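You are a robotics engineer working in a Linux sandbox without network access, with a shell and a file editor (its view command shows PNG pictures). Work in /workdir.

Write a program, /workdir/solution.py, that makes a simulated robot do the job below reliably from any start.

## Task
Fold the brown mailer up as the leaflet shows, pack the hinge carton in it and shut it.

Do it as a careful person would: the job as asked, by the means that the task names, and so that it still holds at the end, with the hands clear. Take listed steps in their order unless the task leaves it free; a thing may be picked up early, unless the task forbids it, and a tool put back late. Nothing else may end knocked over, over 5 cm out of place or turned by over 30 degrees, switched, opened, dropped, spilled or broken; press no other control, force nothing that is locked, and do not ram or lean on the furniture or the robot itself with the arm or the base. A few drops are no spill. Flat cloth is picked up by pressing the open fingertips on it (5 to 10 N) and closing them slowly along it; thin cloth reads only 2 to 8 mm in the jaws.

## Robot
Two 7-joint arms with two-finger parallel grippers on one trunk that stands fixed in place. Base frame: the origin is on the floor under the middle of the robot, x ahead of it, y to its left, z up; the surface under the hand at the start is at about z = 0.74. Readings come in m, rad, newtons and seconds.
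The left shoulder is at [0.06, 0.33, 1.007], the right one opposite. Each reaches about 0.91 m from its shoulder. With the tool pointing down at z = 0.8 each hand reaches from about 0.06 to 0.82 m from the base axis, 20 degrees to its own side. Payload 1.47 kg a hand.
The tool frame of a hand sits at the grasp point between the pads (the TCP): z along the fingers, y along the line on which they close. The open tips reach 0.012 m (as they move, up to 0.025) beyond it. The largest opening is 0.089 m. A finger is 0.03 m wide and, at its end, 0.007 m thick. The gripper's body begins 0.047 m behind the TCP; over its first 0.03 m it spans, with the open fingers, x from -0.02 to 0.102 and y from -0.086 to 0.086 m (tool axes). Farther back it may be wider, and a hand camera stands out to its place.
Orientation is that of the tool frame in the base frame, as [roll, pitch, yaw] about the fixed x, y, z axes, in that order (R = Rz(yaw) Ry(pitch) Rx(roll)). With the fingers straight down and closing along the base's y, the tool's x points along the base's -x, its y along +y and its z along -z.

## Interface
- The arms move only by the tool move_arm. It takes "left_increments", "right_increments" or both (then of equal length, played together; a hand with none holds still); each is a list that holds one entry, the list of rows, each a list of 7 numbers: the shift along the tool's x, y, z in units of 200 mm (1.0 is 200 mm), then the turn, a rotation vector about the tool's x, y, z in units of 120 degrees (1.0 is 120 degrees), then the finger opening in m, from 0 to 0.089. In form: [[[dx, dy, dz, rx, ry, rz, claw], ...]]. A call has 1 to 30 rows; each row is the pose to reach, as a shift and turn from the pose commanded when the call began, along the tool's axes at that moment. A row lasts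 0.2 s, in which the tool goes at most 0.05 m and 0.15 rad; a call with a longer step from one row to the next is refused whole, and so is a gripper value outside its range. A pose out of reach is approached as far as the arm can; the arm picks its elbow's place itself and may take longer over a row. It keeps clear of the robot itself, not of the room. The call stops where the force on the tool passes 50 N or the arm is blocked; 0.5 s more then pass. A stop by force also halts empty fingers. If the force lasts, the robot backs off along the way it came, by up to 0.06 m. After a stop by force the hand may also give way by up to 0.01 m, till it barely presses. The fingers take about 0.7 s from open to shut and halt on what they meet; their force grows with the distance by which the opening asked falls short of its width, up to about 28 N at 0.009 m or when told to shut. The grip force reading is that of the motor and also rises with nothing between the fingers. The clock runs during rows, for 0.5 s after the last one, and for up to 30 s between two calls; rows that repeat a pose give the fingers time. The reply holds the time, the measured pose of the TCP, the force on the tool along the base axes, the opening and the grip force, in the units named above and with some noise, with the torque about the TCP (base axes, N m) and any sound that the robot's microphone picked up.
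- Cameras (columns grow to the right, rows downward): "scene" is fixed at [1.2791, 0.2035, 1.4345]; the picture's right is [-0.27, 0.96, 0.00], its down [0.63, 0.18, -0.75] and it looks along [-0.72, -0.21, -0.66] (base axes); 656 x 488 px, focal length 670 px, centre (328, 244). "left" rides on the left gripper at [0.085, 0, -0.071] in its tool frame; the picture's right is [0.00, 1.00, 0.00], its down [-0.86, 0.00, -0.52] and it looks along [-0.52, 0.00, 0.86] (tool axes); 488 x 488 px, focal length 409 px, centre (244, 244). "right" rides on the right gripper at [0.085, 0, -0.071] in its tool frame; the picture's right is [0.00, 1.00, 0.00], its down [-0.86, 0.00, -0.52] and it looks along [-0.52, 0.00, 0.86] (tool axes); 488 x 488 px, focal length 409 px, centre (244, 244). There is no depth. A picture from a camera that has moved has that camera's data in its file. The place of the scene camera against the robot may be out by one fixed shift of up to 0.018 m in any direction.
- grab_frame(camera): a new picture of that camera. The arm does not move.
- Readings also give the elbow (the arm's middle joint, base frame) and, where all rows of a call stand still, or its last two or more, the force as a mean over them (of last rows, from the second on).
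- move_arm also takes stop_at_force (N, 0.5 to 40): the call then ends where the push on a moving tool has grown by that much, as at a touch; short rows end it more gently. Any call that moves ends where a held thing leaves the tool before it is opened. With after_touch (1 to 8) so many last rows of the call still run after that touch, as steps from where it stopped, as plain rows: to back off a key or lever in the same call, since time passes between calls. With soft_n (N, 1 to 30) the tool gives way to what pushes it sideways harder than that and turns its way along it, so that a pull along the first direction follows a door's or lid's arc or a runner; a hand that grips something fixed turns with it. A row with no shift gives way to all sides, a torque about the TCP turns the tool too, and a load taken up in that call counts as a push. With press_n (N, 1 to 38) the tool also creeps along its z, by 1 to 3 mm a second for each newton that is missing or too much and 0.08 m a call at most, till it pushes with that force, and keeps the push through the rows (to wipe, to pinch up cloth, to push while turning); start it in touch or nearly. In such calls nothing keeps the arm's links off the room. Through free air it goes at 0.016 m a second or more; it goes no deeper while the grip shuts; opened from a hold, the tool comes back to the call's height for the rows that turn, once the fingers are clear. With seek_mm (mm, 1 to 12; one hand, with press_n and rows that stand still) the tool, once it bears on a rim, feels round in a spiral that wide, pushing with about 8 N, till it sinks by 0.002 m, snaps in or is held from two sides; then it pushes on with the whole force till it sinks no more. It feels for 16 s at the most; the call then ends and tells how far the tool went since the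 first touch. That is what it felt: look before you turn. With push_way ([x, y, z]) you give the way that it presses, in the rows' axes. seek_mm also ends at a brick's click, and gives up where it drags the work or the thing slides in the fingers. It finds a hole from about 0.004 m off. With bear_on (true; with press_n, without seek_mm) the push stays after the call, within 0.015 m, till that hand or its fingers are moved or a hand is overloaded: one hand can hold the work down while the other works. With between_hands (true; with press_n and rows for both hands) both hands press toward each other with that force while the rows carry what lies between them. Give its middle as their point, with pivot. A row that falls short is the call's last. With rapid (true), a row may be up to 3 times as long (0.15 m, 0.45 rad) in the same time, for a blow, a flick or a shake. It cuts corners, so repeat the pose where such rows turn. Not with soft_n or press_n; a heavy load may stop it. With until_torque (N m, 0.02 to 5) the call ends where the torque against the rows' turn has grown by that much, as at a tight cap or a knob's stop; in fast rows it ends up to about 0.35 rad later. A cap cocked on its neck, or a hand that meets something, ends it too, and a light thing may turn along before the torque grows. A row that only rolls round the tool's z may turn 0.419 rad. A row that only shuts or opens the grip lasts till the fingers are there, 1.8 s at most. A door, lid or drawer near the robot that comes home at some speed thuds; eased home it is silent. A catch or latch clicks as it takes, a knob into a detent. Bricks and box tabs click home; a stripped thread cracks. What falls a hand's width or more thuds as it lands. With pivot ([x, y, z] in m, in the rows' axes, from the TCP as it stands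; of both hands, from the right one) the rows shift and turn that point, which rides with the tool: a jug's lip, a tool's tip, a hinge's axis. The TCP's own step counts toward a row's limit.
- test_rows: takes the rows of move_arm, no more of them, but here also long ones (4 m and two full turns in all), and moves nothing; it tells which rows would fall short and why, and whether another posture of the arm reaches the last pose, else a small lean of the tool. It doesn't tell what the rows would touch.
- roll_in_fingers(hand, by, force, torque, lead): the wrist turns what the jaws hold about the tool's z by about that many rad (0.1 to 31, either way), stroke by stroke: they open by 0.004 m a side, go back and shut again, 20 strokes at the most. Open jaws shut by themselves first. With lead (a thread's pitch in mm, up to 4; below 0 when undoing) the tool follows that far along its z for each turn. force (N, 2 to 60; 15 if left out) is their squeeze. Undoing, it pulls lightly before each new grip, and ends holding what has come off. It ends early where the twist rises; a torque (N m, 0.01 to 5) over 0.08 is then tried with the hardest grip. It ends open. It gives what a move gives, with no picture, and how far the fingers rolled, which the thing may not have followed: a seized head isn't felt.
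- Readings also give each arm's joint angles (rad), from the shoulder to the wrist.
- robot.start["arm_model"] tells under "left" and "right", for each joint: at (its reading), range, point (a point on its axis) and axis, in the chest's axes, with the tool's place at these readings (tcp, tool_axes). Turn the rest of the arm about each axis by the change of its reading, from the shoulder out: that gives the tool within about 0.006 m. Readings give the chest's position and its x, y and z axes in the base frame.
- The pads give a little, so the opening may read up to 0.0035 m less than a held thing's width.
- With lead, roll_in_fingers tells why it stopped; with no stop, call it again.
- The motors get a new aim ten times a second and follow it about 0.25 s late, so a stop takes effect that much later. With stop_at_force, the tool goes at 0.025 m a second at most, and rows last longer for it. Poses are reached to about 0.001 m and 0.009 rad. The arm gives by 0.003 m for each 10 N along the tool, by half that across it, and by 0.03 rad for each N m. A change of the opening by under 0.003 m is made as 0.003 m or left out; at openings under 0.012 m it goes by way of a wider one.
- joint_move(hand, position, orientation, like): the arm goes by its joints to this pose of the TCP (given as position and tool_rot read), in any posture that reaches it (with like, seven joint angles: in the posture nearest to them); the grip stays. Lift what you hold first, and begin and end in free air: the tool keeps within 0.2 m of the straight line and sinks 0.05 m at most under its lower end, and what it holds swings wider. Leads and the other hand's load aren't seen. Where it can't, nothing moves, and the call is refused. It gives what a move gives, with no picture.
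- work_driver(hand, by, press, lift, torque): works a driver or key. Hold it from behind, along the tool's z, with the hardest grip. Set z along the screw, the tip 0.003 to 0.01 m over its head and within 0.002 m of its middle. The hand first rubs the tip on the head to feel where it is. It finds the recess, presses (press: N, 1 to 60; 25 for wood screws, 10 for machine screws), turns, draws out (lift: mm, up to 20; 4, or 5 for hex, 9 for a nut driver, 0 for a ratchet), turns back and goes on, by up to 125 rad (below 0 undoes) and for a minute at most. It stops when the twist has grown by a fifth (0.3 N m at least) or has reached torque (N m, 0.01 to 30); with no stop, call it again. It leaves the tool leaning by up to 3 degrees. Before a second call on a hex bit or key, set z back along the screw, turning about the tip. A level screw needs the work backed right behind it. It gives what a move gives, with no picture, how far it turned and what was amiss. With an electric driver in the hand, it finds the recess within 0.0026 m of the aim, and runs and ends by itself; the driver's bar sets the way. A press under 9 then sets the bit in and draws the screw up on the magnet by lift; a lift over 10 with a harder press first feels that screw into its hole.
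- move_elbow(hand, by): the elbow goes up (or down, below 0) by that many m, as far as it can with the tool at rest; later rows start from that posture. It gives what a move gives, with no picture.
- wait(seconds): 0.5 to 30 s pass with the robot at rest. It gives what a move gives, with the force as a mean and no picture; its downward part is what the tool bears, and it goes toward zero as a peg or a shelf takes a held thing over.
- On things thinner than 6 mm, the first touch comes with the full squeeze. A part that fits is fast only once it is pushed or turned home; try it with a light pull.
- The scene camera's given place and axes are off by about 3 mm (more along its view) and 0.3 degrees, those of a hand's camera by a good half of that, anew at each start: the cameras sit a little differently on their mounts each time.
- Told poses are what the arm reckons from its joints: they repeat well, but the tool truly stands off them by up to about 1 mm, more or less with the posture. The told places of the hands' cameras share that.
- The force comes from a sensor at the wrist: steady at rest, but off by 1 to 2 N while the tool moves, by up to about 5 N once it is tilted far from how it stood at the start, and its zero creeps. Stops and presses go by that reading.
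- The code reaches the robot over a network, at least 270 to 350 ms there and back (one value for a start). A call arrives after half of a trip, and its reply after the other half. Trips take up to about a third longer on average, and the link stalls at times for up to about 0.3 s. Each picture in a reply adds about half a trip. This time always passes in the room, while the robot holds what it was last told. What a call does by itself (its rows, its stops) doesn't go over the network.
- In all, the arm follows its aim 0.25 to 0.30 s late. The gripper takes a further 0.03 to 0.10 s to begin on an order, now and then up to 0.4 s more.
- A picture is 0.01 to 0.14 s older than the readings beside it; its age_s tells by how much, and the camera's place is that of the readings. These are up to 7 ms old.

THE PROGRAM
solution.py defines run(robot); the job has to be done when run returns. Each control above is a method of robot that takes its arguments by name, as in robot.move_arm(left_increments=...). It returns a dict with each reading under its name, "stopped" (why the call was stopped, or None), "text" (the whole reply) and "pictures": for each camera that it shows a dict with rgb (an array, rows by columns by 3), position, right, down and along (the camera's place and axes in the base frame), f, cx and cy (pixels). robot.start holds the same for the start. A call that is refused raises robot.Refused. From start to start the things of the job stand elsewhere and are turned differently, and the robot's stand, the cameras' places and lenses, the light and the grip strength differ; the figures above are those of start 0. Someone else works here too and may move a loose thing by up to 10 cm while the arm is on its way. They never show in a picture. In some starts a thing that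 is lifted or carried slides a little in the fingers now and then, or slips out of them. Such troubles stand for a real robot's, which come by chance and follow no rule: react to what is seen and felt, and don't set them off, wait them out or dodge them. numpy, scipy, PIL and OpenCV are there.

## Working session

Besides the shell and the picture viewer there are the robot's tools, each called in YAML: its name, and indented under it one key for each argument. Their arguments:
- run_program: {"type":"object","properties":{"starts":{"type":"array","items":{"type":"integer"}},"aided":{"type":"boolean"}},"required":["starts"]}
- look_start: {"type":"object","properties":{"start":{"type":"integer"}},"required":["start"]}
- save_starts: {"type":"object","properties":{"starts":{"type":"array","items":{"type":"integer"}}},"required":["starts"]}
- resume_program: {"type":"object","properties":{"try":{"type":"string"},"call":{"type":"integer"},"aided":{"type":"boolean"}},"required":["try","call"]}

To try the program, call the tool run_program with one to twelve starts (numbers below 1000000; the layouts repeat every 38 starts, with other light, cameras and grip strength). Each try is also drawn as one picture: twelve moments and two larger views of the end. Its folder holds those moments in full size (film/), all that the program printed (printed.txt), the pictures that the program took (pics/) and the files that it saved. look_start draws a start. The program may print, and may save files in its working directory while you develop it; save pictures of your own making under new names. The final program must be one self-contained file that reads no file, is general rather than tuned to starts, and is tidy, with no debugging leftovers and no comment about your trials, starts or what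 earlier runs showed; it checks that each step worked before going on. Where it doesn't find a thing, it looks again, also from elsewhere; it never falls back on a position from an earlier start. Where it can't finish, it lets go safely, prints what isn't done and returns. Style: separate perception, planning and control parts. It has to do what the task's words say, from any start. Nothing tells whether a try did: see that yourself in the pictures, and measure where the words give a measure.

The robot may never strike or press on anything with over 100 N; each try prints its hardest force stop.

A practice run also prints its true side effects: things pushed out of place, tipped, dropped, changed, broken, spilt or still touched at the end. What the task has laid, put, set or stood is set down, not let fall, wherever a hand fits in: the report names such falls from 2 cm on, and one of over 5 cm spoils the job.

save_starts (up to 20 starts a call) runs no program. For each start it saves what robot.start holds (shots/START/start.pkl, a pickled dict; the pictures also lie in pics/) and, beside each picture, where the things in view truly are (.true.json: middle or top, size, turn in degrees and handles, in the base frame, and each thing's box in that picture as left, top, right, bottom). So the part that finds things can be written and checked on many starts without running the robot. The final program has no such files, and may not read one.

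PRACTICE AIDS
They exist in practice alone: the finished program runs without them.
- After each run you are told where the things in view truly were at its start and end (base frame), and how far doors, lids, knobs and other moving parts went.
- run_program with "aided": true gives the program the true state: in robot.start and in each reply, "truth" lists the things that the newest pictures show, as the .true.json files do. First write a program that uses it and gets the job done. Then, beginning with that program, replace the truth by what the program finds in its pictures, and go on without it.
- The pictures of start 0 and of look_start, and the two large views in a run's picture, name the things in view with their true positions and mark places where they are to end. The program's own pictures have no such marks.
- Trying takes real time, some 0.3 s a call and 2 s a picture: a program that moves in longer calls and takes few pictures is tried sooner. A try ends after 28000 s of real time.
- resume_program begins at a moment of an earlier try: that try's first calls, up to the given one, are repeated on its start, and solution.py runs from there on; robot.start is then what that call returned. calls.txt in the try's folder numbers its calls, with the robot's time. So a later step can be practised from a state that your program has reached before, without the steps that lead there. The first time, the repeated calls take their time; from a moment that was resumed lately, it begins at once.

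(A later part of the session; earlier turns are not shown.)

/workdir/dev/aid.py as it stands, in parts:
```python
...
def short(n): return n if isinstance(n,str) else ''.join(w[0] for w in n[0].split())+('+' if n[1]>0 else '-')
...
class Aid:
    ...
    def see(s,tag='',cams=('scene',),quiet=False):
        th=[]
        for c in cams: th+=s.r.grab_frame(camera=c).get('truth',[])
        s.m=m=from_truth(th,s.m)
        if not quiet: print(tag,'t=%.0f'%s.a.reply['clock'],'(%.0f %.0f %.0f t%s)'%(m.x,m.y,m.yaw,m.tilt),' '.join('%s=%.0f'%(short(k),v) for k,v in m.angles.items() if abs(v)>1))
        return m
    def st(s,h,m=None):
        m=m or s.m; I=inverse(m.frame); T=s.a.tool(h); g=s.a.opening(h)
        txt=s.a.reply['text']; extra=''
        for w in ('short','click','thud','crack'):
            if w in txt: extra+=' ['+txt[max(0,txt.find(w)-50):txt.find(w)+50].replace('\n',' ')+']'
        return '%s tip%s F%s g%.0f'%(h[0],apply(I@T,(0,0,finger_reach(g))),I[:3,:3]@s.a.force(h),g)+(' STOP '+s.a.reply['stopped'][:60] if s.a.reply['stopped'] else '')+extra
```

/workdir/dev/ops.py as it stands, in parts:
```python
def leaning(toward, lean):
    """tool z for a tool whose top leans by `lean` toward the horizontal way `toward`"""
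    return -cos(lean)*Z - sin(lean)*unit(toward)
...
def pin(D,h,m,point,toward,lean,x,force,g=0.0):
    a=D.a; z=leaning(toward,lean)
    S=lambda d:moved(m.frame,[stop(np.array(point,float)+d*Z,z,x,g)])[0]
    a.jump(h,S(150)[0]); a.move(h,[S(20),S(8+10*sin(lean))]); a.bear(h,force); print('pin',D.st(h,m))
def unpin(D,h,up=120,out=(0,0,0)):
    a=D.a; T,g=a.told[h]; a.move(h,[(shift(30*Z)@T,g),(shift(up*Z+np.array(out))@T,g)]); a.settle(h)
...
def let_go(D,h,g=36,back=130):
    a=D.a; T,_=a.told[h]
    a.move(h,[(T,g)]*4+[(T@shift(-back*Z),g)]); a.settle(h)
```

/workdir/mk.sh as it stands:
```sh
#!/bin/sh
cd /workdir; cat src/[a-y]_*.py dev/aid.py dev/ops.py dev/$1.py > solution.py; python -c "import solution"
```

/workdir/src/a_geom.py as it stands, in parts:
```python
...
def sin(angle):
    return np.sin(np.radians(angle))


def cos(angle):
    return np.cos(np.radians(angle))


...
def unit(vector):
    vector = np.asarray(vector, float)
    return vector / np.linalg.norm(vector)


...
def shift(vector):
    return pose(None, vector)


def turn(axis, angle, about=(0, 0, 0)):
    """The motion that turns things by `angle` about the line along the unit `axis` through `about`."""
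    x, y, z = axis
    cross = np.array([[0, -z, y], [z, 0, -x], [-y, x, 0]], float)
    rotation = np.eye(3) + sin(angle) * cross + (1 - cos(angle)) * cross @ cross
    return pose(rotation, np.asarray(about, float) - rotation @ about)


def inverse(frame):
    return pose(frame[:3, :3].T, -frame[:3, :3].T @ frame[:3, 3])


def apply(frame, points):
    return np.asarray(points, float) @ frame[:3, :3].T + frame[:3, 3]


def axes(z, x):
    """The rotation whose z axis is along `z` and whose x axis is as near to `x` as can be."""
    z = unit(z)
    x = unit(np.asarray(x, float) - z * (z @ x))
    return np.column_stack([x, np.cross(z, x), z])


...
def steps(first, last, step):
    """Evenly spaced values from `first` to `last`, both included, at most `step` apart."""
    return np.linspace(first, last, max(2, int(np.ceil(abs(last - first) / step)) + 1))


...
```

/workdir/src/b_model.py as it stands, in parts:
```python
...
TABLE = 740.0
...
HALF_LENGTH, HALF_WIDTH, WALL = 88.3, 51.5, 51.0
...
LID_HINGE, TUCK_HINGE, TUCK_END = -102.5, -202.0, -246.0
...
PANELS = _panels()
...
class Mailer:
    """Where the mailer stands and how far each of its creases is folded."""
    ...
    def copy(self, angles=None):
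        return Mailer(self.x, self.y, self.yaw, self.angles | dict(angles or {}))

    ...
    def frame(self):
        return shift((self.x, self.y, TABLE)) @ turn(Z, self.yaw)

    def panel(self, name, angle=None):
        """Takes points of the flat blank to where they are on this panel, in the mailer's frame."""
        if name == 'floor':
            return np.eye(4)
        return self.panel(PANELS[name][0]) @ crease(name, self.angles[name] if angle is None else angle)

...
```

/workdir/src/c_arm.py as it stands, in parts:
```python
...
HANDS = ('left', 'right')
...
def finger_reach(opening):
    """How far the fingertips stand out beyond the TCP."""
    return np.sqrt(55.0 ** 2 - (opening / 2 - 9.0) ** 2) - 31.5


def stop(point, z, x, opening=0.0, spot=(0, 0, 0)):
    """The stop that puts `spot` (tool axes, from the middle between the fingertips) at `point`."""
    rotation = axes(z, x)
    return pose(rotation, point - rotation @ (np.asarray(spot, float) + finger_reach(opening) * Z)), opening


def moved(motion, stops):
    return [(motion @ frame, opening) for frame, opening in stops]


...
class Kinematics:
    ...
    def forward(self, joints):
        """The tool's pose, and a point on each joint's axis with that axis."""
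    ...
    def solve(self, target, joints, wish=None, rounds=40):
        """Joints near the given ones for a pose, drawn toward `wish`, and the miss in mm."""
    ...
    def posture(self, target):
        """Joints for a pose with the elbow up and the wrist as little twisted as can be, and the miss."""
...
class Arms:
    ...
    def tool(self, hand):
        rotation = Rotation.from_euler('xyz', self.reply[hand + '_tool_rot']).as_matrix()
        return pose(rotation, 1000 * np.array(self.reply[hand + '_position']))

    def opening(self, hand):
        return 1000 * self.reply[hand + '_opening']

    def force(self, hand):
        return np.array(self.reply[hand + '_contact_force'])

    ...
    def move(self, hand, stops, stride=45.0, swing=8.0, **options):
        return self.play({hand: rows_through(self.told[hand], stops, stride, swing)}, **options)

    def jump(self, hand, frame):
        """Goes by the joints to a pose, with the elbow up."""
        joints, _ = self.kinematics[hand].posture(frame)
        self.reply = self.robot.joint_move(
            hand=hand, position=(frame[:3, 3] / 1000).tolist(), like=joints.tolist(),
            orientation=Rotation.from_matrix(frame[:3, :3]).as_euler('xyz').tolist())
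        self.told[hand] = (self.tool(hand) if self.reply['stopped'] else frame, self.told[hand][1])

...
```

run_program:
  starts: [24]
  aided: true

```text
start 24: the program ran to its end; ended at 96 s after 44 calls; force stops 0; side effects: none; picture: runs/016_start24/film.png
truly, at the start (base frame, m): brown mailer middle [0.566, 0.059, 0.741], turned -179.0 degrees; hinge carton middle [0.816, -0.001, 0.753], turned -17.0 degrees; brown mailer inside top [0.567, 0.055, 0.743], turned -179.0 degrees; mailer leaflet middle [0.55, -0.304, 0.873], turned 180.0 degrees; brown mailer right front ear middle [0.457, 0.132, 0.741], turned to -0.0 degrees (shut 90.0, open 0.0); brown mailer right wall top middle [0.424, 0.056, 0.741], turned to -0.0 degrees (shut 90.0, open 0.0); brown mailer right inner wall middle [0.396, 0.055, 0.741], turned to 0.0 degrees (shut 90.0, open 0.0); brown mailer right outer wall middle [0.452, 0.057, 0.741], turned to -0.0 degrees (shut 90.0, open 0.0); brown mailer front wall middle [0.565, 0.136, 0.741], turned to 0.0 degrees (shut 90.0, open 0.0); brown mailer right lid wing middle [0.475, -0.096, 0.741], turned to 0.0 degrees (shut 90.0, open 0.0); brown mailer tuck flap middle [0.572, -0.165, 0.741], turned to -0.0 degrees (shut 90.0, open 0.0); brown mailer right back ear middle [0.461, -0.019, 0.741], turned to 0.0 degrees (shut 90.0, open 0.0); brown mailer lid middle [0.57, -0.093, 0.741], turned to -0.0 degrees (shut 90.0, open 0.0); brown mailer back wall middle [0.568, -0.018, 0.741], turned to -0.0 degrees (shut 90.0, open 0.0); brown mailer left front ear middle [0.672, 0.138, 0.741], turned to -0.0 degrees (shut 90.0, open 0.0); brown mailer left lid wing middle [0.665, -0.092, 0.741], turned to 0.0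 degrees (shut 90.0, open 0.0)
truly, at the end (base frame, m): brown mailer middle [0.409, 0.079, 0.742], turned -90.0 degrees; hinge carton middle [0.816, -0.001, 0.753], turned -17.0 degrees; brown mailer inside top [0.413, 0.079, 0.743], turned -90.0 degrees; brown mailer front wall middle [0.356, 0.079, 0.767], turned to 86.1 degrees (shut 90.0, open 0.0); brown mailer left front ear middle [0.349, 0.184, 0.765], turned to -20.3 degrees (shut 90.0, open 0.0); brown mailer left outer wall middle [0.409, 0.193, 0.742], turned to 0.2 degrees (shut 90.0, open 0.0); brown mailer right front ear middle [0.349, -0.027, 0.765], turned to -20.3 degrees (shut 90.0, open 0.0); brown mailer left wall top middle [0.409, 0.221, 0.742], turned to -0.0 degrees (shut 90.0, open 0.0); brown mailer right back ear middle [0.485, -0.029, 0.742], turned to 0.2 degrees (shut 90.0, open 0.0); brown mailer back wall middle [0.487, 0.079, 0.742], turned to -0.0 degrees (shut 90.0, open 0.0); brown mailer left back ear middle [0.485, 0.186, 0.742], turned to 0.2 degrees (shut 90.0, open 0.0); brown mailer left inner wall middle [0.409, 0.249, 0.742], turned to -0.0 degrees (shut 90.0, open 0.0); brown mailer right lid wing middle [0.563, -0.017, 0.742], turned to 0.1 degrees (shut 90.0, open 0.0); brown mailer right wall top middle [0.409, -0.064, 0.742], turned to -0.0 degrees (shut 90.0, open 0.0); brown mailer right outer wall middle [0.409, -0.035, 0.742], turned to 0.2 degrees (shut 90.0, open 0.0); brown mailer right inner wall middle [0.409, -0.092, 0.742], turned to -0.0 degrees (shut 90.0, open 0.0)
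truly, parts that move: brown mailer right front ear turns from 90 (shut) to 0 (open) degrees: -0 at the start, -35.3 to -0 on the way, -20.3 at the end; brown mailer right wall top turns from 90 (shut) to 0 (open) degrees: -0 at the start, -0 to -0 on the way, -0 at the end; brown mailer right inner wall turns from 90 (shut) to 0 (open) degrees: 0 at the start, 0 to 0 on the way, -0 at the end; brown mailer right outer wall turns from 90 (shut) to 0 (open) degrees: -0 at the start, -0 to 0.2 on the way, 0.2 at the end; brown mailer front wall turns from 90 (shut) to 0 (open) degrees: 0 at the start, 0 to 149.2 on the way, 86.1 at the end; brown mailer right lid wing turns from 90 (shut) to 0 (open) degrees: 0 at the start, 0 to 0.1 on the way, 0.1 at the end; brown mailer tuck flap turns from 90 (shut) to 0 (open) degrees: -0 at the start, -0 to -0 on the way, -0 at the end; brown mailer right back ear turns from 90 (shut) to 0 (open) degrees: 0 at the start, 0 to 0.2 on the way, 0.2 at the end
start t=0 (566 59 1 t0) 
pin r tip[ 27.8 -13.4   8.7] F[-8.7 -4.8 25.8] g0
pinned t=10 (569 61 1 t0) 
down l tip[ 29.9 120.   -0.1] F[ 0.1 -0.1  1.7] g0
touch 95.8 102.1 8.9 l tip[ 29.7 109.1   0. ] F[-2.1  8.8  3.9] g0
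touch 93.5 102.0 10.4 l tip[ 29.8 109.    0. ] F[-1.1 10.3  3.8] g0
l tip[30.  98.5 30.2] F[-0.   9.3  1.4] g0
F39 t=23 (570 61 1 t0) front=36
l tip[32.  84.  40.3] F[-3.4 11.7  9.3] g0
F62 t=26 (570 61 1 t0) front=55
l tip[30.4 35.5 34.6] F[0.  2.5 2.9] g0
Ftop t=31 (570 60 1 t0) front=121
Frest t=34 (570 61 1 t0) front=64
l tip[29.6 28.6 29.9] F[-0.2  3.7  1.8] g0
Ftop t=40 (571 61 1 t0) front=132
Frest t=43 (571 61 1 t0) front=72
l tip[29.8 26.2 27.3] F[-4.   6.9  5.4] g0
Ftop t=49 (571 61 1 t0) front=138 fe+=-6 fe-=-6
Frest t=52 (571 61 1 t0) front=77 fe+=-1 fe-=-1
l tip[29.9 23.8 24.6] F[-5.7  9.5 10.3] g0
Ftop t=58 (571 61 1 t0) front=143 fe+=-19 fe-=-19
Frest t=62 (571 61 1 t0) front=82 fe+=-6 fe-=-6
l tip[29.9 21.8 21.7] F[-8.7 11.6 16.3] g0
Ftop t=69 (572 61 1 t0) front=149 fe+=-35 fe-=-35
Frest t=73 (572 61 1 t0) front=86 fe+=-20 fe-=-20
F t=78 (571 60 1 t0) front=86 fe+=-20 fe-=-20
around l tip[30.2 52.  15.8] F[0.  0.2 0.1] g40
grip l tip[29.9 52.1 14.9] F[ 0.   0.2 -0.1] g3
gripped t=86 (571 59 1 t0) front=90 fe+=-20 fe-=-20
carried l tip[31.1 50.7 15.6] F[ 0.9 -1.5  3.8] g3
carried t=92 (410 78 90 t0) front=90 fe+=-20 fe-=-20
free t=95 (409 79 90 t0) front=86 fe+=-20 fe-=-20
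```

```bash
cd /workdir; cat >> dev/ops.py <<'E'
def hook(point, way, lean, flip, g):
    """open fingers; the inner tip edge of the finger on the +way side at point"""
    x=flip*np.cross(way,Z)
    R=axes(leaning(way,lean),x); side=np.sign(R[:,1]@way)
    return stop(np.asarray(point,float),R[:,2],x,g,(0,side*g/2,0))
def hook_tip(a,h,m,way):
    T=inverse(m.frame)@a.tool(h); g=a.opening(h)
    return apply(T,(0,np.sign(T[:3,1]@way)*g/2,finger_reach(g)))
E
cat > dev/e7.py <<'E'
def run(robot):
    D=Aid(robot,24); a=D.a; m=D.see('start')
    a.move('left',[(shift((100,100,80))@a.told['left'][0],40)])
    pin(D,'right',m,(-122,10,0),-X,45,Y,20); m=D.see('pinned')
    w='left'; first=True; U=-35*X; g=40
    S=lambda r,z:moved(m.frame,[hook(-Y*r+U+z*Z,-Y,7,-1,g)])[0]
    for give in (2,4):
        if first: a.jump(w,S(256,150)[0]); first=False
        a.move(w,[S(256,20),S(256,6),S(254,0)]); t0=D.st(w,m); a.move(w,[S(246-give,0)],stride=3); print(t0,D.st(w,m),hook_tip(a,w,m,-Y))
        cur=0
        for top in (8,16,28):
            a.move(w,[S(51.5+194.5*cos(t)-give,194.5*sin(t)) for t in steps(cur,top,1.2)]); cur=top
            print(give,top,hook_tip(a,w,m,-Y),D.st(w,m)); D.see('   ')
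        a.move(w,[S(256,100)]); D.see('free')
E
./mk.sh e7; tail -2 runs/015_start24/calls.txt
```

```text
26 64.1 s move_arm
27 64.4 s grab_frame
```

resume_program:
  try: "015_start24"
  call: 26
  aided: true

```text
start 24: the program ran to its end; ended at 105 s after 27 calls; force stops 0; side effects: rb box right side is still touched; picture: runs/017_start24/film.png
truly, at the start (base frame, m): brown mailer middle [0.566, 0.059, 0.741], turned -179.0 degrees; hinge carton middle [0.816, -0.001, 0.753], turned -17.0 degrees; brown mailer inside top [0.567, 0.055, 0.743], turned -179.0 degrees; mailer leaflet middle [0.55, -0.304, 0.873], turned 180.0 degrees; brown mailer right front ear middle [0.457, 0.132, 0.741], turned to -0.0 degrees (shut 90.0, open 0.0); brown mailer right wall top middle [0.424, 0.056, 0.741], turned to -0.0 degrees (shut 90.0, open 0.0); brown mailer right inner wall middle [0.396, 0.055, 0.741], turned to 0.0 degrees (shut 90.0, open 0.0); brown mailer right outer wall middle [0.452, 0.057, 0.741], turned to -0.0 degrees (shut 90.0, open 0.0); brown mailer front wall middle [0.565, 0.136, 0.741], turned to 0.0 degrees (shut 90.0, open 0.0); brown mailer right lid wing middle [0.475, -0.096, 0.741], turned to 0.0 degrees (shut 90.0, open 0.0); brown mailer tuck flap middle [0.572, -0.165, 0.741], turned to -0.0 degrees (shut 90.0, open 0.0); brown mailer right back ear middle [0.461, -0.019, 0.741], turned to 0.0 degrees (shut 90.0, open 0.0); brown mailer lid middle [0.57, -0.093, 0.741], turned to -0.0 degrees (shut 90.0, open 0.0); brown mailer back wall middle [0.568, -0.018, 0.741], turned to -0.0 degrees (shut 90.0, open 0.0); brown mailer left front ear middle [0.672, 0.138, 0.741], turned to -0.0 degrees (shut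 90.0, open 0.0); brown mailer left lid wing middle [0.665, -0.092, 0.741], turned to 0.0 degrees (shut 90.0, open 0.0)
truly, at the end (base frame, m): brown mailer middle [0.409, 0.08, 0.742], turned -89.0 degrees; hinge carton middle [0.816, -0.001, 0.753], turned -17.0 degrees; brown mailer inside top [0.413, 0.08, 0.743], turned -89.0 degrees; brown mailer right wall top middle [0.411, -0.063, 0.741], turned to 1.3 degrees (shut 90.0, open 0.0); brown mailer right outer wall middle [0.41, -0.034, 0.741], turned to -0.1 degrees (shut 90.0, open 0.0); brown mailer right inner wall middle [0.411, -0.091, 0.742], turned to -0.0 degrees (shut 90.0, open 0.0); brown mailer right front ear middle [0.352, -0.028, 0.765], turned to -2.4 degrees (shut 90.0, open 0.0); brown mailer right back ear middle [0.486, -0.027, 0.742], turned to 0.5 degrees (shut 90.0, open 0.0); brown mailer tuck flap middle [0.633, 0.082, 0.742], turned to 0.6 degrees (shut 90.0, open 0.0); brown mailer front wall middle [0.351, 0.079, 0.766], turned to 75.9 degrees (shut 90.0, open 0.0); brown mailer lid middle [0.561, 0.082, 0.742], turned to -1.0 degrees (shut 90.0, open 0.0); brown mailer right lid wing middle [0.564, -0.014, 0.742], turned to 0.1 degrees (shut 90.0, open 0.0); brown mailer back wall middle [0.486, 0.081, 0.742], turned to 0.7 degrees (shut 90.0, open 0.0); brown mailer left lid wing middle [0.561, 0.177, 0.742], turned to 0.1 degrees (shut 90.0, open 0.0); brown mailer left front ear middle [0.349, 0.186, 0.765], turned to -2.4 degrees (shut 90.0, open 0.0); brown mailer left outer wall middle [0.407, 0.194, 0.742], turned to 0.1 degrees (shut 90.0, open 0.0)
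truly, parts that move: brown mailer right front ear turns from 90 (shut) to 0 (open) degrees: -0 at the start, -14.8 to -0 on the way, -2.4 at the end; brown mailer right wall top turns from 90 (shut) to 0 (open) degrees: -0 at the start, -0 to 1.3 on the way, 1.3 at the end; brown mailer right inner wall turns from 90 (shut) to 0 (open) degrees: 0 at the start, 0 to 0 on the way, -0 at the end; brown mailer right outer wall turns from 90 (shut) to 0 (open) degrees: -0 at the start, -0.1 to 0.5 on the way, -0.1 at the end; brown mailer front wall turns from 90 (shut) to 0 (open) degrees: 0 at the start, 0 to 141.9 on the way, 75.9 at the end; brown mailer right lid wing turns from 90 (shut) to 0 (open) degrees: 0 at the start, 0 to 0.1 on the way, 0.1 at the end; brown mailer tuck flap turns from 90 (shut) to 0 (open) degrees: -0 at the start, -0 to 4.4 on the way, 0.6 at the end; brown mailer right back ear turns from 90 (shut) to 0 (open) degrees: 0 at the start, 0 to 0.5 on the way, 0.5 at the end
start t=64 (410 78 90 t0) front=76 fe+=-2 fe-=-2
pin r tip[-121.6   10.1    7.4] F[-4.3  6.2 20.8] g0
pinned t=72 (411 79 90 t0) front=76 fe+=-2 fe-=-2 t-=1
l tip[ -34.8 -233.4    2.6] F[0.1 0.1 0.2] g39 l tip[ -33.9 -226.3    4.3] F[ 0.6 -4.4  0.1] g40 [ -33.9 -245.9    2. ]
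2 8 [ -33.5 -243.8   28.1] l tip[ -33.5 -224.1   30.4] F[ 1.  -3.5  0.3] g40
    t=82 (410 79 90 t0) front=76 back=4 lid=5 tuck=1 fe+=-2 fe-=-2 t-=1
2 16 [ -34.1 -237.7   54.4] l tip[ -34.2 -218.    56.7] F[ 1.2 -3.4 -0.1] g40
    t=84 (410 79 90 t1) front=76 back=9 lid=9 tuck=2 fe+=-2 fe-=-2 t-=1
2 28 [ -34.8 -220.1   91.3] l tip[ -34.8 -200.9   93.7] F[ 0.3 -0.2  0.1] g39
    t=88 (410 79 90 t0) front=76 fe+=-2 fe-=-2 t-=1
free t=90 (410 79 90 t0) front=76 fe+=-2 fe-=-2 t-=1
l tip[ -35.  -234.     2.7] F[0.2 0.  0.7] g39 l tip[ -33.2 -225.6    4.3] F[ 0.6 -5.6  0.3] g40 [ -33.1 -245.4    2. ]
4 8 [ -32.9 -243.    28.6] l tip[ -33.  -223.1   30.9] F[ 1.3 -5.1  0.1] g40
    t=96 (409 79 91 t0) front=76 back=4 lid=5 tuck=1 fe+=-2 fe-=-2 t-=1
4 16 [ -33.  -236.7   55.1] l tip[ -33.1 -217.    57.4] F[ 1.5 -4.4  0.5] g40
    t=99 (409 79 91 t0) front=76 back=9 lid=9 tuck=3 fe+=-2 fe-=-2 t-=1
4 28 [ -33.6 -220.5   92.6] l tip[ -33.6 -200.9   94.9] F[ 0.9 -3.1  0.5] g40
    t=102 (409 79 91 t0) front=76 back=16 lid=15 tuck=4 fe+=-2 fe-=-2 t-=1
free t=104 (409 80 91 t0) front=76 fe+=-2 fe-=-2 t-=1
```

```bash
cd /workdir; cat >> dev/ops.py <<'E'
def chain_end(b):
    lid=np.interp(b,[0,17,35],[0,16,11]); tuck=0.27*lid
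    m=Mailer(0,0,0,{'back':b,'lid':lid,'tuck':tuck})
    return apply(m.panel('tuck'),(0,TUCK_END,0)), b+lid+tuck
E
cat > dev/e7.py <<'E'
def run(robot):
    D=Aid(robot,24); a=D.a; m=D.see('start')
    a.move('left',[(shift((100,100,80))@a.told['left'][0],40)])
    pin(D,'right',m,(-122,10,0),-X,45,Y,20); m=D.see('pinned')
    w='left'; U=-35*X; g=40
    S=lambda r,z:moved(m.frame,[hook(-Y*r+U+z*Z,-Y,7,-1,g)])[0]
    a.jump(w,S(256,150)[0])
    a.move(w,[S(256,20),S(256,6),S(254,-2)]); t0=D.st(w,m); a.move(w,[S(243,-2)],stride=3); print(t0,D.st(w,m),hook_tip(a,w,m,-Y))
    def P(b):
        e,d=chain_end(b); h=np.interp(b,[0,35,60],[2,2,22])
        if d<90: p=e+np.array([0,np.interp(b,[0,17,35,50],[3,2.5,2,1.5])-h*0.12,-h])
        else: p=e-h*np.array([0,-cos(d),sin(d)])+Y
        return S(-p[1],p[2])
    cur=0
    for top in (10,15,19,24,32,45,60,90,120,137):
        a.move(w,[P(t) for t in steps(cur,top,1 if top<30 else 2.5)]); cur=top
        print(top,hook_tip(a,w,m,-Y),(inverse(m.frame)@a.force(w).tolist().__add__([0]))[:3],end=' '); D.see('')
    a.move(w,[P(t) for t in steps(cur,60,5)]); D.see('back')
    a.move(w,[(shift((0,0,60))@a.told[w][0],g)]); D.see('free')
E
./mk.sh e7
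```

```text
(no output)
```

resume_program:
  try: "015_start24"
  call: 26
  aided: true

```text
start 24: the program ran to its end; ended at 115 s after 33 calls; force stops 0; side effects: rb box right side is still touched; picture: runs/018_start24/film.png
truly, at the start (base frame, m): brown mailer middle [0.566, 0.059, 0.741], turned -179.0 degrees; hinge carton middle [0.816, -0.001, 0.753], turned -17.0 degrees; brown mailer inside top [0.567, 0.055, 0.743], turned -179.0 degrees; mailer leaflet middle [0.55, -0.304, 0.873], turned 180.0 degrees; brown mailer right front ear middle [0.457, 0.132, 0.741], turned to -0.0 degrees (shut 90.0, open 0.0); brown mailer right wall top middle [0.424, 0.056, 0.741], turned to -0.0 degrees (shut 90.0, open 0.0); brown mailer right inner wall middle [0.396, 0.055, 0.741], turned to 0.0 degrees (shut 90.0, open 0.0); brown mailer right outer wall middle [0.452, 0.057, 0.741], turned to -0.0 degrees (shut 90.0, open 0.0); brown mailer front wall middle [0.565, 0.136, 0.741], turned to 0.0 degrees (shut 90.0, open 0.0); brown mailer right lid wing middle [0.475, -0.096, 0.741], turned to 0.0 degrees (shut 90.0, open 0.0); brown mailer tuck flap middle [0.572, -0.165, 0.741], turned to -0.0 degrees (shut 90.0, open 0.0); brown mailer right back ear middle [0.461, -0.019, 0.741], turned to 0.0 degrees (shut 90.0, open 0.0); brown mailer lid middle [0.57, -0.093, 0.741], turned to -0.0 degrees (shut 90.0, open 0.0); brown mailer back wall middle [0.568, -0.018, 0.741], turned to -0.0 degrees (shut 90.0, open 0.0); brown mailer left front ear middle [0.672, 0.138, 0.741], turned to -0.0 degrees (shut 90.0, open 0.0); brown mailer left lid wing middle [0.665, -0.092, 0.741], turned to 0.0 degrees (shut 90.0, open 0.0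)
truly, at the end (base frame, m): brown mailer middle [0.41, 0.08, 0.742], turned -89.0 degrees; hinge carton middle [0.816, -0.001, 0.753], turned -17.0 degrees; brown mailer inside top [0.414, 0.08, 0.743], turned -89.0 degrees; brown mailer right wall top middle [0.412, -0.063, 0.741], turned to 1.5 degrees (shut 90.0, open 0.0); brown mailer right outer wall middle [0.411, -0.034, 0.741], turned to -0.1 degrees (shut 90.0, open 0.0); brown mailer right inner wall middle [0.412, -0.091, 0.742], turned to -0.0 degrees (shut 90.0, open 0.0); brown mailer right front ear middle [0.353, -0.028, 0.765], turned to -2.4 degrees (shut 90.0, open 0.0); brown mailer right back ear middle [0.487, -0.027, 0.742], turned to 0.2 degrees (shut 90.0, open 0.0); brown mailer front wall middle [0.353, 0.079, 0.766], turned to 75.9 degrees (shut 90.0, open 0.0); brown mailer back wall middle [0.487, 0.08, 0.742], turned to -0.1 degrees (shut 90.0, open 0.0); brown mailer right lid wing middle [0.564, -0.014, 0.745], turned to 0.1 degrees (shut 90.0, open 0.0); brown mailer lid middle [0.563, 0.081, 0.745], turned to 3.9 degrees (shut 90.0, open 0.0); brown mailer left front ear middle [0.351, 0.186, 0.765], turned to -2.4 degrees (shut 90.0, open 0.0); brown mailer left outer wall middle [0.409, 0.194, 0.742], turned to -0.1 degrees (shut 90.0, open 0.0); brown mailer left back ear middle [0.485, 0.188, 0.742], turned to 0.2 degrees (shut 90.0, open 0.0); brown mailer tuck flap middle [0.634, 0.082, 0.75], turned to 0.5 degrees (shut 90.0, open 0.0)
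truly, parts that move: brown mailer right front ear turns from 90 (shut) to 0 (open) degrees: -0 at the start, -2.5 to -0 on the way, -2.4 at the end; brown mailer right wall top turns from 90 (shut) to 0 (open) degrees: -0 at the start, -0 to 1.5 on the way, 1.5 at the end; brown mailer right inner wall turns from 90 (shut) to 0 (open) degrees: 0 at the start, 0 to 0 on the way, -0 at the end; brown mailer right outer wall turns from 90 (shut) to 0 (open) degrees: -0 at the start, -0.2 to 0.4 on the way, -0.1 at the end; brown mailer front wall turns from 90 (shut) to 0 (open) degrees: 0 at the start, 0 to 76 on the way, 75.9 at the end; brown mailer right lid wing turns from 90 (shut) to 0 (open) degrees: 0 at the start, 0 to 0.1 on the way, 0.1 at the end; brown mailer tuck flap turns from 90 (shut) to 0 (open) degrees: -0 at the start, -0 to 5 on the way, 0.5 at the end; brown mailer right back ear turns from 90 (shut) to 0 (open) degrees: 0 at the start, 0 to 0.3 on the way, 0.2 at the end
start t=64 (410 78 90 t0) front=76 fe+=-2 fe-=-2
pin r tip[-121.2    9.8    7.4] F[-4.4  6.6 20.6] g0
pinned t=72 (411 79 90 t0) front=76 fe+=-2 fe-=-2 t-=1
l tip[ -34.4 -234.8    1.9] F[1.7 0.3 3.1] g39 l tip[ -33.8 -226.8    2.5] F[ 0.9 -6.   1. ] g40 [ -33.8 -246.7    0.2]
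10 [ -32.8 -236.7   57.3] [ 1.6 -4.8  0.5]  t=82 (410 79 90 t0) front=76 back=9 lid=10 tuck=3 fe+=-2 fe-=-2 t-=1
15 [ -33.4 -225.1   84.5] [ 1.4 -4.3  0.6]  t=85 (410 79 90 t0) front=76 back=14 lid=14 tuck=5 fe+=-2 fe-=-2 t-=1
19 [ -33.6 -216.2   99.1] [ 1.3 -3.7  0.8]  t=87 (410 79 90 t1) front=76 back=15 lid=20 tuck=5 fe+=-2 fe-=-2 t-=1
24 [ -35.2 -206.6  109.9] [ 0.2 -0.1  0. ]  t=90 (410 80 90 t0) front=76 lid=4 fe+=-2 fe-=-2 t-=2
32 [ -35.1 -194.8  126.8] [ 0.1 -0.1  0.2]  t=92 (410 80 90 t0) front=76 lid=4 fe+=-2 fe-=-2 t-=2
45 [ -34.9 -166.   147. ] [ 0.3 -0.2 -0.1]  t=95 (410 80 90 t0) front=76 lid=4 fe+=-2 fe-=-2 t-=2
60 [ -34.8 -122.9  159.6] [0.2 0.  0.2]  t=97 (410 80 90 t0) front=76 lid=4 fe+=-2 fe-=-2 t-=2
90 [-34.6 -26.6 171.8] [ 0.3 -0.2  0. ]  t=101 (410 80 90 t0) front=76 lid=4 fe+=-2 fe-=-2 t-=2
120 [-34.8  56.1 137.8] [0.  0.  0.1]  t=105 (410 80 90 t0) front=76 lid=4 fe+=-2 fe-=-2 t-=2
137 [-35.3  90.9 101.1] [ 0.  -0.1  0. ]  t=108 (410 80 90 t0) front=76 lid=4 fe+=-2 fe-=-2 t-=2
back t=113 (410 80 91 t0) front=76 lid=4 fe+=-2 fe-=-2 t-=2
free t=115 (410 80 91 t0) front=76 lid=4 fe+=-2 fe-=-2 t-=2
```

```bash
cd /workdir
cat > dev/chk.py <<'E'
import sys; sys.path.insert(0,'/workdir')
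exec(''.join(open(f).read() for f in sorted(__import__('glob').glob('/workdir/src/[a-y]_*.py'))+['/workdir/dev/aid.py','/workdir/dev/ops.py']))
S0=pickle.load(open('/workdir/shots/24/start.pkl','rb')); KIN={h:Kinematics(S0,h) for h in HANDS}
def gboxes(g):
    e=finger_reach(g); B={}
    for s in (1,-1):
        def yb(a,b): return tuple(sorted((s*a,s*min(b,86))))
        B['pad%+d'%s]=((-15,15),yb(g/2,g/2+7),(e-39,e))
        B['rib%+d'%s]=((-8.5,8.5),yb(g/2+6,g/2+13),(e-45,e-8))
        B['linkA%+d'%s]=((-10,10),yb(g/2,g/2+22),(e-50,e-40))
        B['linkB%+d'%s]=((-10,10),yb(g/2,g/2+36),(e-60,e-50))
        B['linkC%+d'%s]=((-10,10),yb(min(g/2,15),g/2+48),(e-78,e-60))
    B['body']=((-20,30),(-51,51),(-110,-47)); B['wrist']=((-40,40),(-42,42),(-280,-110)); B['black']=((-55,-20),(-18,18),(-120,-78))
    B['cam']=((75,112),(-21,21),(-97,-63)); B['brack']=((30,75),(-8,8),(-100,-82)); B['nub']=((-10,10),(-54,-40),(-170,-150))
    return {k:np.array(v,float) for k,v in B.items()}
def sdbox(P,b):
    d=np.abs(P-b.mean(1))-(b[:,1]-b[:,0])/2
    return np.linalg.norm(np.maximum(d,0),axis=1)+np.minimum(d.max(1),0)
_PP={}
def ppoints(n):
    if n not in _PP:
        o=np.array(PANELS[n][3],np.float32); lo,hi=o.min(0),o.max(0)
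        G=np.array([(x,y) for x in steps(lo[0],hi[0],4) for y in steps(lo[1],hi[1],4) if cv2.pointPolygonTest(o,(float(x),float(y)),False)>=0])
        E=np.concatenate([np.linspace(p,q,int(np.linalg.norm(q-p)/2)+2) for p,q in zip(o,np.roll(o,1,0))])
        G=np.r_[G,E]; _PP[n]=np.c_[G,np.full(len(G),1.5)]
    return _PP[n]
def gpoints(st):
    out=[]
    for k,b in gboxes(st[1]).items():
        out.append(np.array(np.meshgrid(*[steps(lo,hi,10) for lo,hi in b])).reshape(3,-1).T)
    return apply(st[0],np.concatenate(out))
def capsules(h,q):
    T,P,A=KIN[h].forward(q); return [(P[1],P[3],55),(P[3],P[4],48),(P[4],apply(T,(0,0,-247)),45)]
def cpoints(h,q): return np.concatenate([np.c_[np.linspace(a,b,12),np.full(12,r)] for a,b,r in capsules(h,q)])
def near(st,m,lim=8,skip=()):
    """gripper (base-frame stop) against card and table"""
    I=inverse(st[0]); out={}
    B=gboxes(st[1])
    for n in PANELS:
        if n in skip: continue
        P=apply(I@m.frame@m.panel(n),ppoints(n))
        for k,b in B.items():
            d=sdbox(P,b).min()-1.5
            if d<lim: out[k+'/'+short(n)]=d
    for k,b in B.items():
        d=apply(st[0],np.array(np.meshgrid(*b)).reshape(3,-1).T)[:,2].min()-TABLE
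        if d<lim: out[k+'/table']=d
    return out
def leaf_dist(P,foot,xc):
    n=unit([0,1,0.62]); t=unit([0,-0.62,1]); Q=P-[xc,foot,TABLE]
    return sdbox(np.c_[Q[:,0],Q@n,Q@t],np.array([[-210,210],[-8,0],[0,312.]]))
def between(s1,s2):
    P=apply(inverse(s2[0]),gpoints(s1)); return min(sdbox(P,b).min() for b in gboxes(s2[1]).values())
def study(tag,h,seq,other=None,ycs=(-10,110,240),xc=410,yaw=90,gap=285,lim=6,skip=()):
    """seq: list of (box-frame stop, angles); other: box-frame stop of other hand"""
    worst={}
    for i,(st,ang) in enumerate(seq):
        m=Mailer(0,0,0,ang)
        for k,d in near(moved(m.frame,[st])[0],m,lim,skip).items():
            if k not in worst or d<worst[k][0]: worst[k]=(d,i)
    print('==',tag,h,' '.join('%s:%.0f@%d'%(k,*v) for k,v in worst.items()))
    if other is not None: print('   grippers %.0f'%min(between(st,other) for st,_ in seq))
    oh='left' if h=='right' else 'right'
    for yc in ycs:
        F=Mailer(xc,yc,yaw).frame; q=None; miss=0; mar=9; reach=0; lf=1e9; aa=1e9; Q=[]
        if other is not None: qo,_=KIN[oh].posture(F@other[0]); so=(F@other[0],other[1]); Co=cpoints(oh,qo); Go=gpoints(so)
        for st,_ in seq:
            T=F@st[0]
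            q,e=KIN[h].posture(T) if q is None else KIN[h].solve(T,q)
            miss=max(miss,e); Q.append(q); C=cpoints(h,q); G=gpoints((T,st[1]))
            reach=max(reach,np.linalg.norm(KIN[h].forward(q)[1][4]-KIN[h].shoulder))
            for lx in (540,650): lf=min(lf,(leaf_dist(C[:,:3],yc-gap,lx)-C[:,3]).min(),leaf_dist(G,yc-gap,lx).min())
            if other is not None:
                from scipy.spatial.distance import cdist
                aa=min(aa,(cdist(C[:,:3],Co[:,:3])-C[:,3:]-Co[:,3]).min(),(cdist(C[:,:3],Go)-C[:,3:]).min(),(cdist(Co[:,:3],G)-Co[:,3:]).min())
        Q=np.array(Q); L=KIN[h].limits; mg=np.minimum(Q-L[:,0],L[:,1]-Q).min(0)
        print('   yc %d miss %.1f reach %.0f joint margin %.2f(j%d) min|q6| %.2f leaflet %.0f arms %.0f'%(yc,miss,reach,mg.min(),mg.argmin()+1,abs(Q[:,5]).min(),lf,min(aa,999)))
E
cat > dev/c1.py <<'E'
exec(open('/workdir/dev/chk.py').read())
grip=stop(np.array([30,HALF_WIDTH,15]),-Z,X,3)
for top,lag in ((60,0),(75,22)):
  seq=[]
  for t in steps(0,top,10):
    l=lag*t/top
    M=turn(X,t,(0,-HALF_WIDTH,1.5))@turn(X,-l,(0,HALF_WIDTH,1.5))
    seq.append(((M@grip[0],3),{'front':90-l}))
  pinb=stop(np.array([-55,-75,8]),leaning((-1,-0.6,0),45),(0.6,-1,0),0)
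  study('P',"left",seq,pinb,skip=list(PANELS))
  # pin seen from the tilting floor
  study('Ppin','right',[((turn(X,-t,(0,-HALF_WIDTH,1.5))@pinb[0],0),{'front':90,'back':t}) for t in (0,top)],ycs=(),lim=15)
  study('Ppin','right',[(pinb,{})])
E
python dev/c1.py
```

```text
== P left 
   grippers 45
   yc -10 miss 0.1 reach 625 joint margin 0.68(j7) min|q6| 0.53 leaflet 285 arms 112
   yc 110 miss 0.1 reach 585 joint margin 0.49(j4) min|q6| 0.45 leaflet 285 arms 112
   yc 240 miss 0.3 reach 561 joint margin 0.32(j4) min|q6| 0.43 leaflet 285 arms 112
== Ppin right pad+1/floor:11@0 pad-1/floor:11@0 pad+1/back:0@0 rib+1/back:1@0 pad-1/back:5@0 rib-1/back:15@0 pad+1/lid:10@0 rib+1/lid:11@0 pad-1/lid:14@0 pad+1/be-:13@0 rib+1/be-:10@0 linkB+1/be-:15@0 rib+1/w-:15@0 linkB+1/w-:15@0 linkC+1/w-:14@0 pad+1/table:3@0 rib+1/table:4@0 pad-1/table:8@0
== Ppin right pad+1/back:0@0 rib+1/back:1@0 pad-1/back:5@0 pad+1/table:3@0 rib+1/table:4@0
   yc -10 miss 0.0 reach 475 joint margin 1.25(j4) min|q6| 1.08 leaflet 102 arms 999
   yc 110 miss 0.0 reach 509 joint margin 1.34(j2) min|q6| 1.00 leaflet 102 arms 999
   yc 240 miss 0.0 reach 567 joint margin 1.14(j2) min|q6| 0.94 leaflet 69 arms 999
== P left 
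   grippers 61
   yc -10 miss 0.1 reach 627 joint margin 0.68(j7) min|q6| 0.53 leaflet 285 arms 136
   yc 110 miss 0.1 reach 586 joint margin 0.49(j4) min|q6| 0.45 leaflet 285 arms 145
   yc 240 miss 0.1 reach 562 joint margin 0.32(j4) min|q6| 0.43 leaflet 285 arms 146
== Ppin right pad+1/floor:11@1 pad-1/floor:9@1 pad+1/back:0@0 rib+1/back:1@0 pad-1/back:5@0 rib-1/back:15@0 pad+1/lid:10@1 rib+1/lid:11@1 pad-1/lid:14@1 pad+1/be-:13@0 rib+1/be-:10@0 linkB+1/be-:15@0 rib+1/w-:15@0 linkB+1/w-:15@0 linkC+1/w-:14@1 pad+1/table:3@0 rib+1/table:4@0 pad-1/table:8@0 body/front:4@1 body/fe-:2@1 black/fe-:12@1
== Ppin right pad+1/back:0@0 rib+1/back:1@0 pad-1/back:5@0 pad+1/table:3@0 rib+1/table:4@0
   yc -10 miss 0.0 reach 475 joint margin 1.25(j4) min|q6| 1.08 leaflet 102 arms 999
   yc 110 miss 0.0 reach 509 joint margin 1.34(j2) min|q6| 1.00 leaflet 102 arms 999
   yc 240 miss 0.0 reach 567 joint margin 1.14(j2) min|q6| 0.94 leaflet 69 arms 999
```

```bash
cd /workdir; cat >> dev/ops.py <<'E'
def tilt_floor(D,h,m,top=76,lag=22):
    a=D.a; T,g=a.told[h]; F=m.frame; rel=inverse(F)@T
    path=[(F@turn(X,t,(0,-HALF_WIDTH,1.5))@turn(X,-lag*t/top,(0,HALF_WIDTH,1.5))@rel,g) for t in steps(0,top,4)]
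    a.move(h,path[:7]); print(D.st(h,m)); D.see('tilt24')
    a.move(h,path[7:]); print(D.st(h,m)); D.see('tilt')
    return path
E
cat > dev/e8.py <<'E'
def run(robot):
    D=Aid(robot,24); a=D.a; m=D.see('start'); a.told['left']=(a.told['left'][0],0)
    pin(D,'right',m,(-55,-75,0),(-1,-0.6,0),42,(0.6,-1,0),24); D.see('pinned')
    path=tilt_floor(D,'left',m)
    a.move('left',path[::-2][:7]); D.see('part')
    unpin(D,'right',100,(0,-120,0))
    a.move('left',path[5::-1]); print(D.st('left',m)); D.see('down')
    let_go(D,'left'); m=D.see('free')
E
./mk.sh e8; sed -n 22,27p runs/015_start24/calls.txt
```

```text
22 54.3 s move_arm
23 54.6 s grab_frame
24 60.9 s move_arm
25 61.2 s grab_frame
26 64.1 s move_arm
27 64.4 s grab_frame
```

resume_program:
  try: "015_start24"
  call: 24
  aided: true

```text
start 24: the program ran to its end; ended at 88 s after 16 calls; force stops 0; side effects: none; picture: runs/019_start24/film.png
truly, at the start (base frame, m): brown mailer middle [0.566, 0.059, 0.741], turned -179.0 degrees; hinge carton middle [0.816, -0.001, 0.753], turned -17.0 degrees; brown mailer inside top [0.567, 0.055, 0.743], turned -179.0 degrees; mailer leaflet middle [0.55, -0.304, 0.873], turned 180.0 degrees; brown mailer right front ear middle [0.457, 0.132, 0.741], turned to -0.0 degrees (shut 90.0, open 0.0); brown mailer right wall top middle [0.424, 0.056, 0.741], turned to -0.0 degrees (shut 90.0, open 0.0); brown mailer right inner wall middle [0.396, 0.055, 0.741], turned to 0.0 degrees (shut 90.0, open 0.0); brown mailer right outer wall middle [0.452, 0.057, 0.741], turned to -0.0 degrees (shut 90.0, open 0.0); brown mailer front wall middle [0.565, 0.136, 0.741], turned to 0.0 degrees (shut 90.0, open 0.0); brown mailer right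 lid wing middle [0.475, -0.096, 0.741], turned to 0.0 degrees (shut 90.0, open 0.0); brown mailer tuck flap middle [0.572, -0.165, 0.741], turned to -0.0 degrees (shut 90.0, open 0.0); brown mailer right back ear middle [0.461, -0.019, 0.741], turned to 0.0 degrees (shut 90.0, open 0.0); brown mailer lid middle [0.57, -0.093, 0.741], turned to -0.0 degrees (shut 90.0, open 0.0); brown mailer back wall middle [0.568, -0.018, 0.741], turned to -0.0 degrees (shut 90.0, open 0.0); brown mailer left front ear middle [0.672, 0.138, 0.741], turned to -0.0 degrees (shut 90.0, open 0.0); brown mailer left lid wing middle [0.665, -0.092, 0.741], turned to 0.0 degrees (shut 90.0, open 0.0)
truly, at the end (base frame, m): brown mailer middle [0.41, 0.078, 0.742], turned -90.0 degrees; hinge carton middle [0.816, -0.001, 0.753], turned -17.0 degrees; brown mailer inside top [0.414, 0.078, 0.743], turned -90.0 degrees; brown mailer right lid wing middle [0.55, -0.017, 0.792], turned to 0.9 degrees (shut 90.0, open 0.0); brown mailer right back ear middle [0.482, -0.029, 0.754], turned to 1.1 degrees (shut 90.0, open 0.0); brown mailer right inner wall middle [0.41, -0.093, 0.743], turned to -0.0 degrees (shut 90.0, open 0.0); brown mailer right wall top middle [0.41, -0.065, 0.742], turned to -0.0 degrees (shut 90.0, open 0.0); brown mailer front wall middle [0.352, 0.078, 0.766], turned to 76.0 degrees (shut 90.0, open 0.0); brown mailer right outer wall middle [0.41, -0.036, 0.742], turned to 0.9 degrees (shut 90.0, open 0.0); brown mailer left front ear middle [0.351, 0.185, 0.765], turned to -2.4 degrees (shut 90.0, open 0.0); brown mailer right front ear middle [0.352, -0.029, 0.765], turned to -2.4 degrees (shut 90.0, open 0.0); brown mailer left outer wall middle [0.41, 0.192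, 0.742], turned to 0.3 degrees (shut 90.0, open 0.0); mailer leaflet middle [0.55, -0.304, 0.873], turned 180.0 degrees; brown mailer back wall middle [0.484, 0.078, 0.754], turned to 29.2 degrees (shut 90.0, open 0.0); brown mailer lid middle [0.549, 0.078, 0.791], turned to 0.3 degrees (shut 90.0, open 0.0); brown mailer left wall top middle [0.41, 0.221, 0.742], turned to -0.0 degrees (shut 90.0, open 0.0)
truly, parts that move: brown mailer right front ear turns from 90 (shut) to 0 (open) degrees: -0 at the start, -14.8 to -0 on the way, -2.4 at the end; brown mailer right wall top turns from 90 (shut) to 0 (open) degrees: -0 at the start, -0 to -0 on the way, -0 at the end; brown mailer right inner wall turns from 90 (shut) to 0 (open) degrees: 0 at the start, 0 to 0 on the way, -0 at the end; brown mailer right outer wall turns from 90 (shut) to 0 (open) degrees: -0 at the start, -0 to 2.6 on the way, 0.9 at the end; brown mailer front wall turns from 90 (shut) to 0 (open) degrees: 0 at the start, 0 to 141.9 on the way, 76 at the end; brown mailer right lid wing turns from 90 (shut) to 0 (open) degrees: 0 at the start, 0 to 0.9 on the way, 0.9 at the end; brown mailer tuck flap turns from 90 (shut) to 0 (open) degrees: -0 at the start, -0 to -0 on the way, -0 at the end; brown mailer right back ear turns from 90 (shut) to 0 (open) degrees: 0 at the start, 0 to 1.1 on the way, 1.1 at the end
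start t=61 (410 78 90 t0) front=90 fe+=-2 fe-=-2
pin r tip[-54.3 -75.6   6.6] F[-5.6  8.3 23.6] g0
pinned t=69 (409 78 90 t0) front=90 fe+=-2 fe-=-2
l tip[30.1 38.7 56.2] F[-0.6 -4.2 -3.9] g3
tilt24 t=72 (414 78 90 t23) front=83 back=23 fe+=-2 fe-=-2 o-=1
l tip[ 30.5 -37.2 109.6] F[-0.5 -0.  -6. ] g3
tilt t=76 (449 79 89 t74) front=70 back=73 lid=1 fe+=-2 fe-=-2 be-=1 o-=1
part t=79 (417 78 90 t29) front=80 back=29 lid=1 fe+=-2 fe-=-2 be-=1 o-=3
l tip[29.8 51.7 15.6] F[0.6 0.1 1.4] g3
down t=84 (409 78 90 t0) front=90 back=29 lid=1 fe+=-2 fe-=-2 be-=1
free t=87 (410 78 90 t0) front=76 back=29 fe+=-2 fe-=-2 be-=1
```

```bash
cd /workdir; cat >> dev/ops.py <<'E'
def push_back(D,w,m,tops=(137,),U=-35,g=44):
    a=D.a; b0=m.angles['back']
    def P(b,out=0,load=1):
        lid=m.angles['lid']+load*np.interp(b-b0,[0,45],[0,8])
        c=m.copy({'back':b,'lid':lid,'tuck':0.27*lid}); e=apply(c.panel('tuck'),(U,TUCK_END,0)); d=b+1.27*lid
        p=e+np.array([0,1-2.4-out,-20]) if d<90 else e-20*np.array([0,-cos(d),sin(d)])+Y
        return moved(m.frame,[hook(p,-Y,7,-1,g)])[0]
    s=P(b0,20); a.jump(w,shift(70*Z)@s[0]); a.move(w,[(shift(50*Z)@s[0],g),s])
    cur=b0
    for top in tops:
        a.move(w,[P(t) for t in steps(cur,top,4)]+[P(top)]); print(top,D.st(w,m),end=' '); D.see('')
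        cur=top
    a.move(w,[P(t,0,0) for t in steps(cur,72,6)]+[P(72,12,0)]); D.see('back')
    a.move(w,[(shift((0,0,50))@a.told[w][0],g)]); D.see('free')
E
cat > dev/e9.py <<'E'
def run(robot):
    D=Aid(robot,24); a=D.a; m=D.see('start')
    a.move('left',[(shift((100,100,120))@a.told['left'][0],44)])
    pin(D,'right',m,(-122,10,0),-X,45,Y,18); m=D.see('pinned')
    push_back(D,'left',m,(60,90,120,137))
    unpin(D,'right',100,(0,-80,0)); D.see('end')
E
./mk.sh e9; tail -3 runs/019_start24/calls.txt
```

```text
38 84.2 s grab_frame
39 87.0 s move_arm
40 87.3 s grab_frame
```

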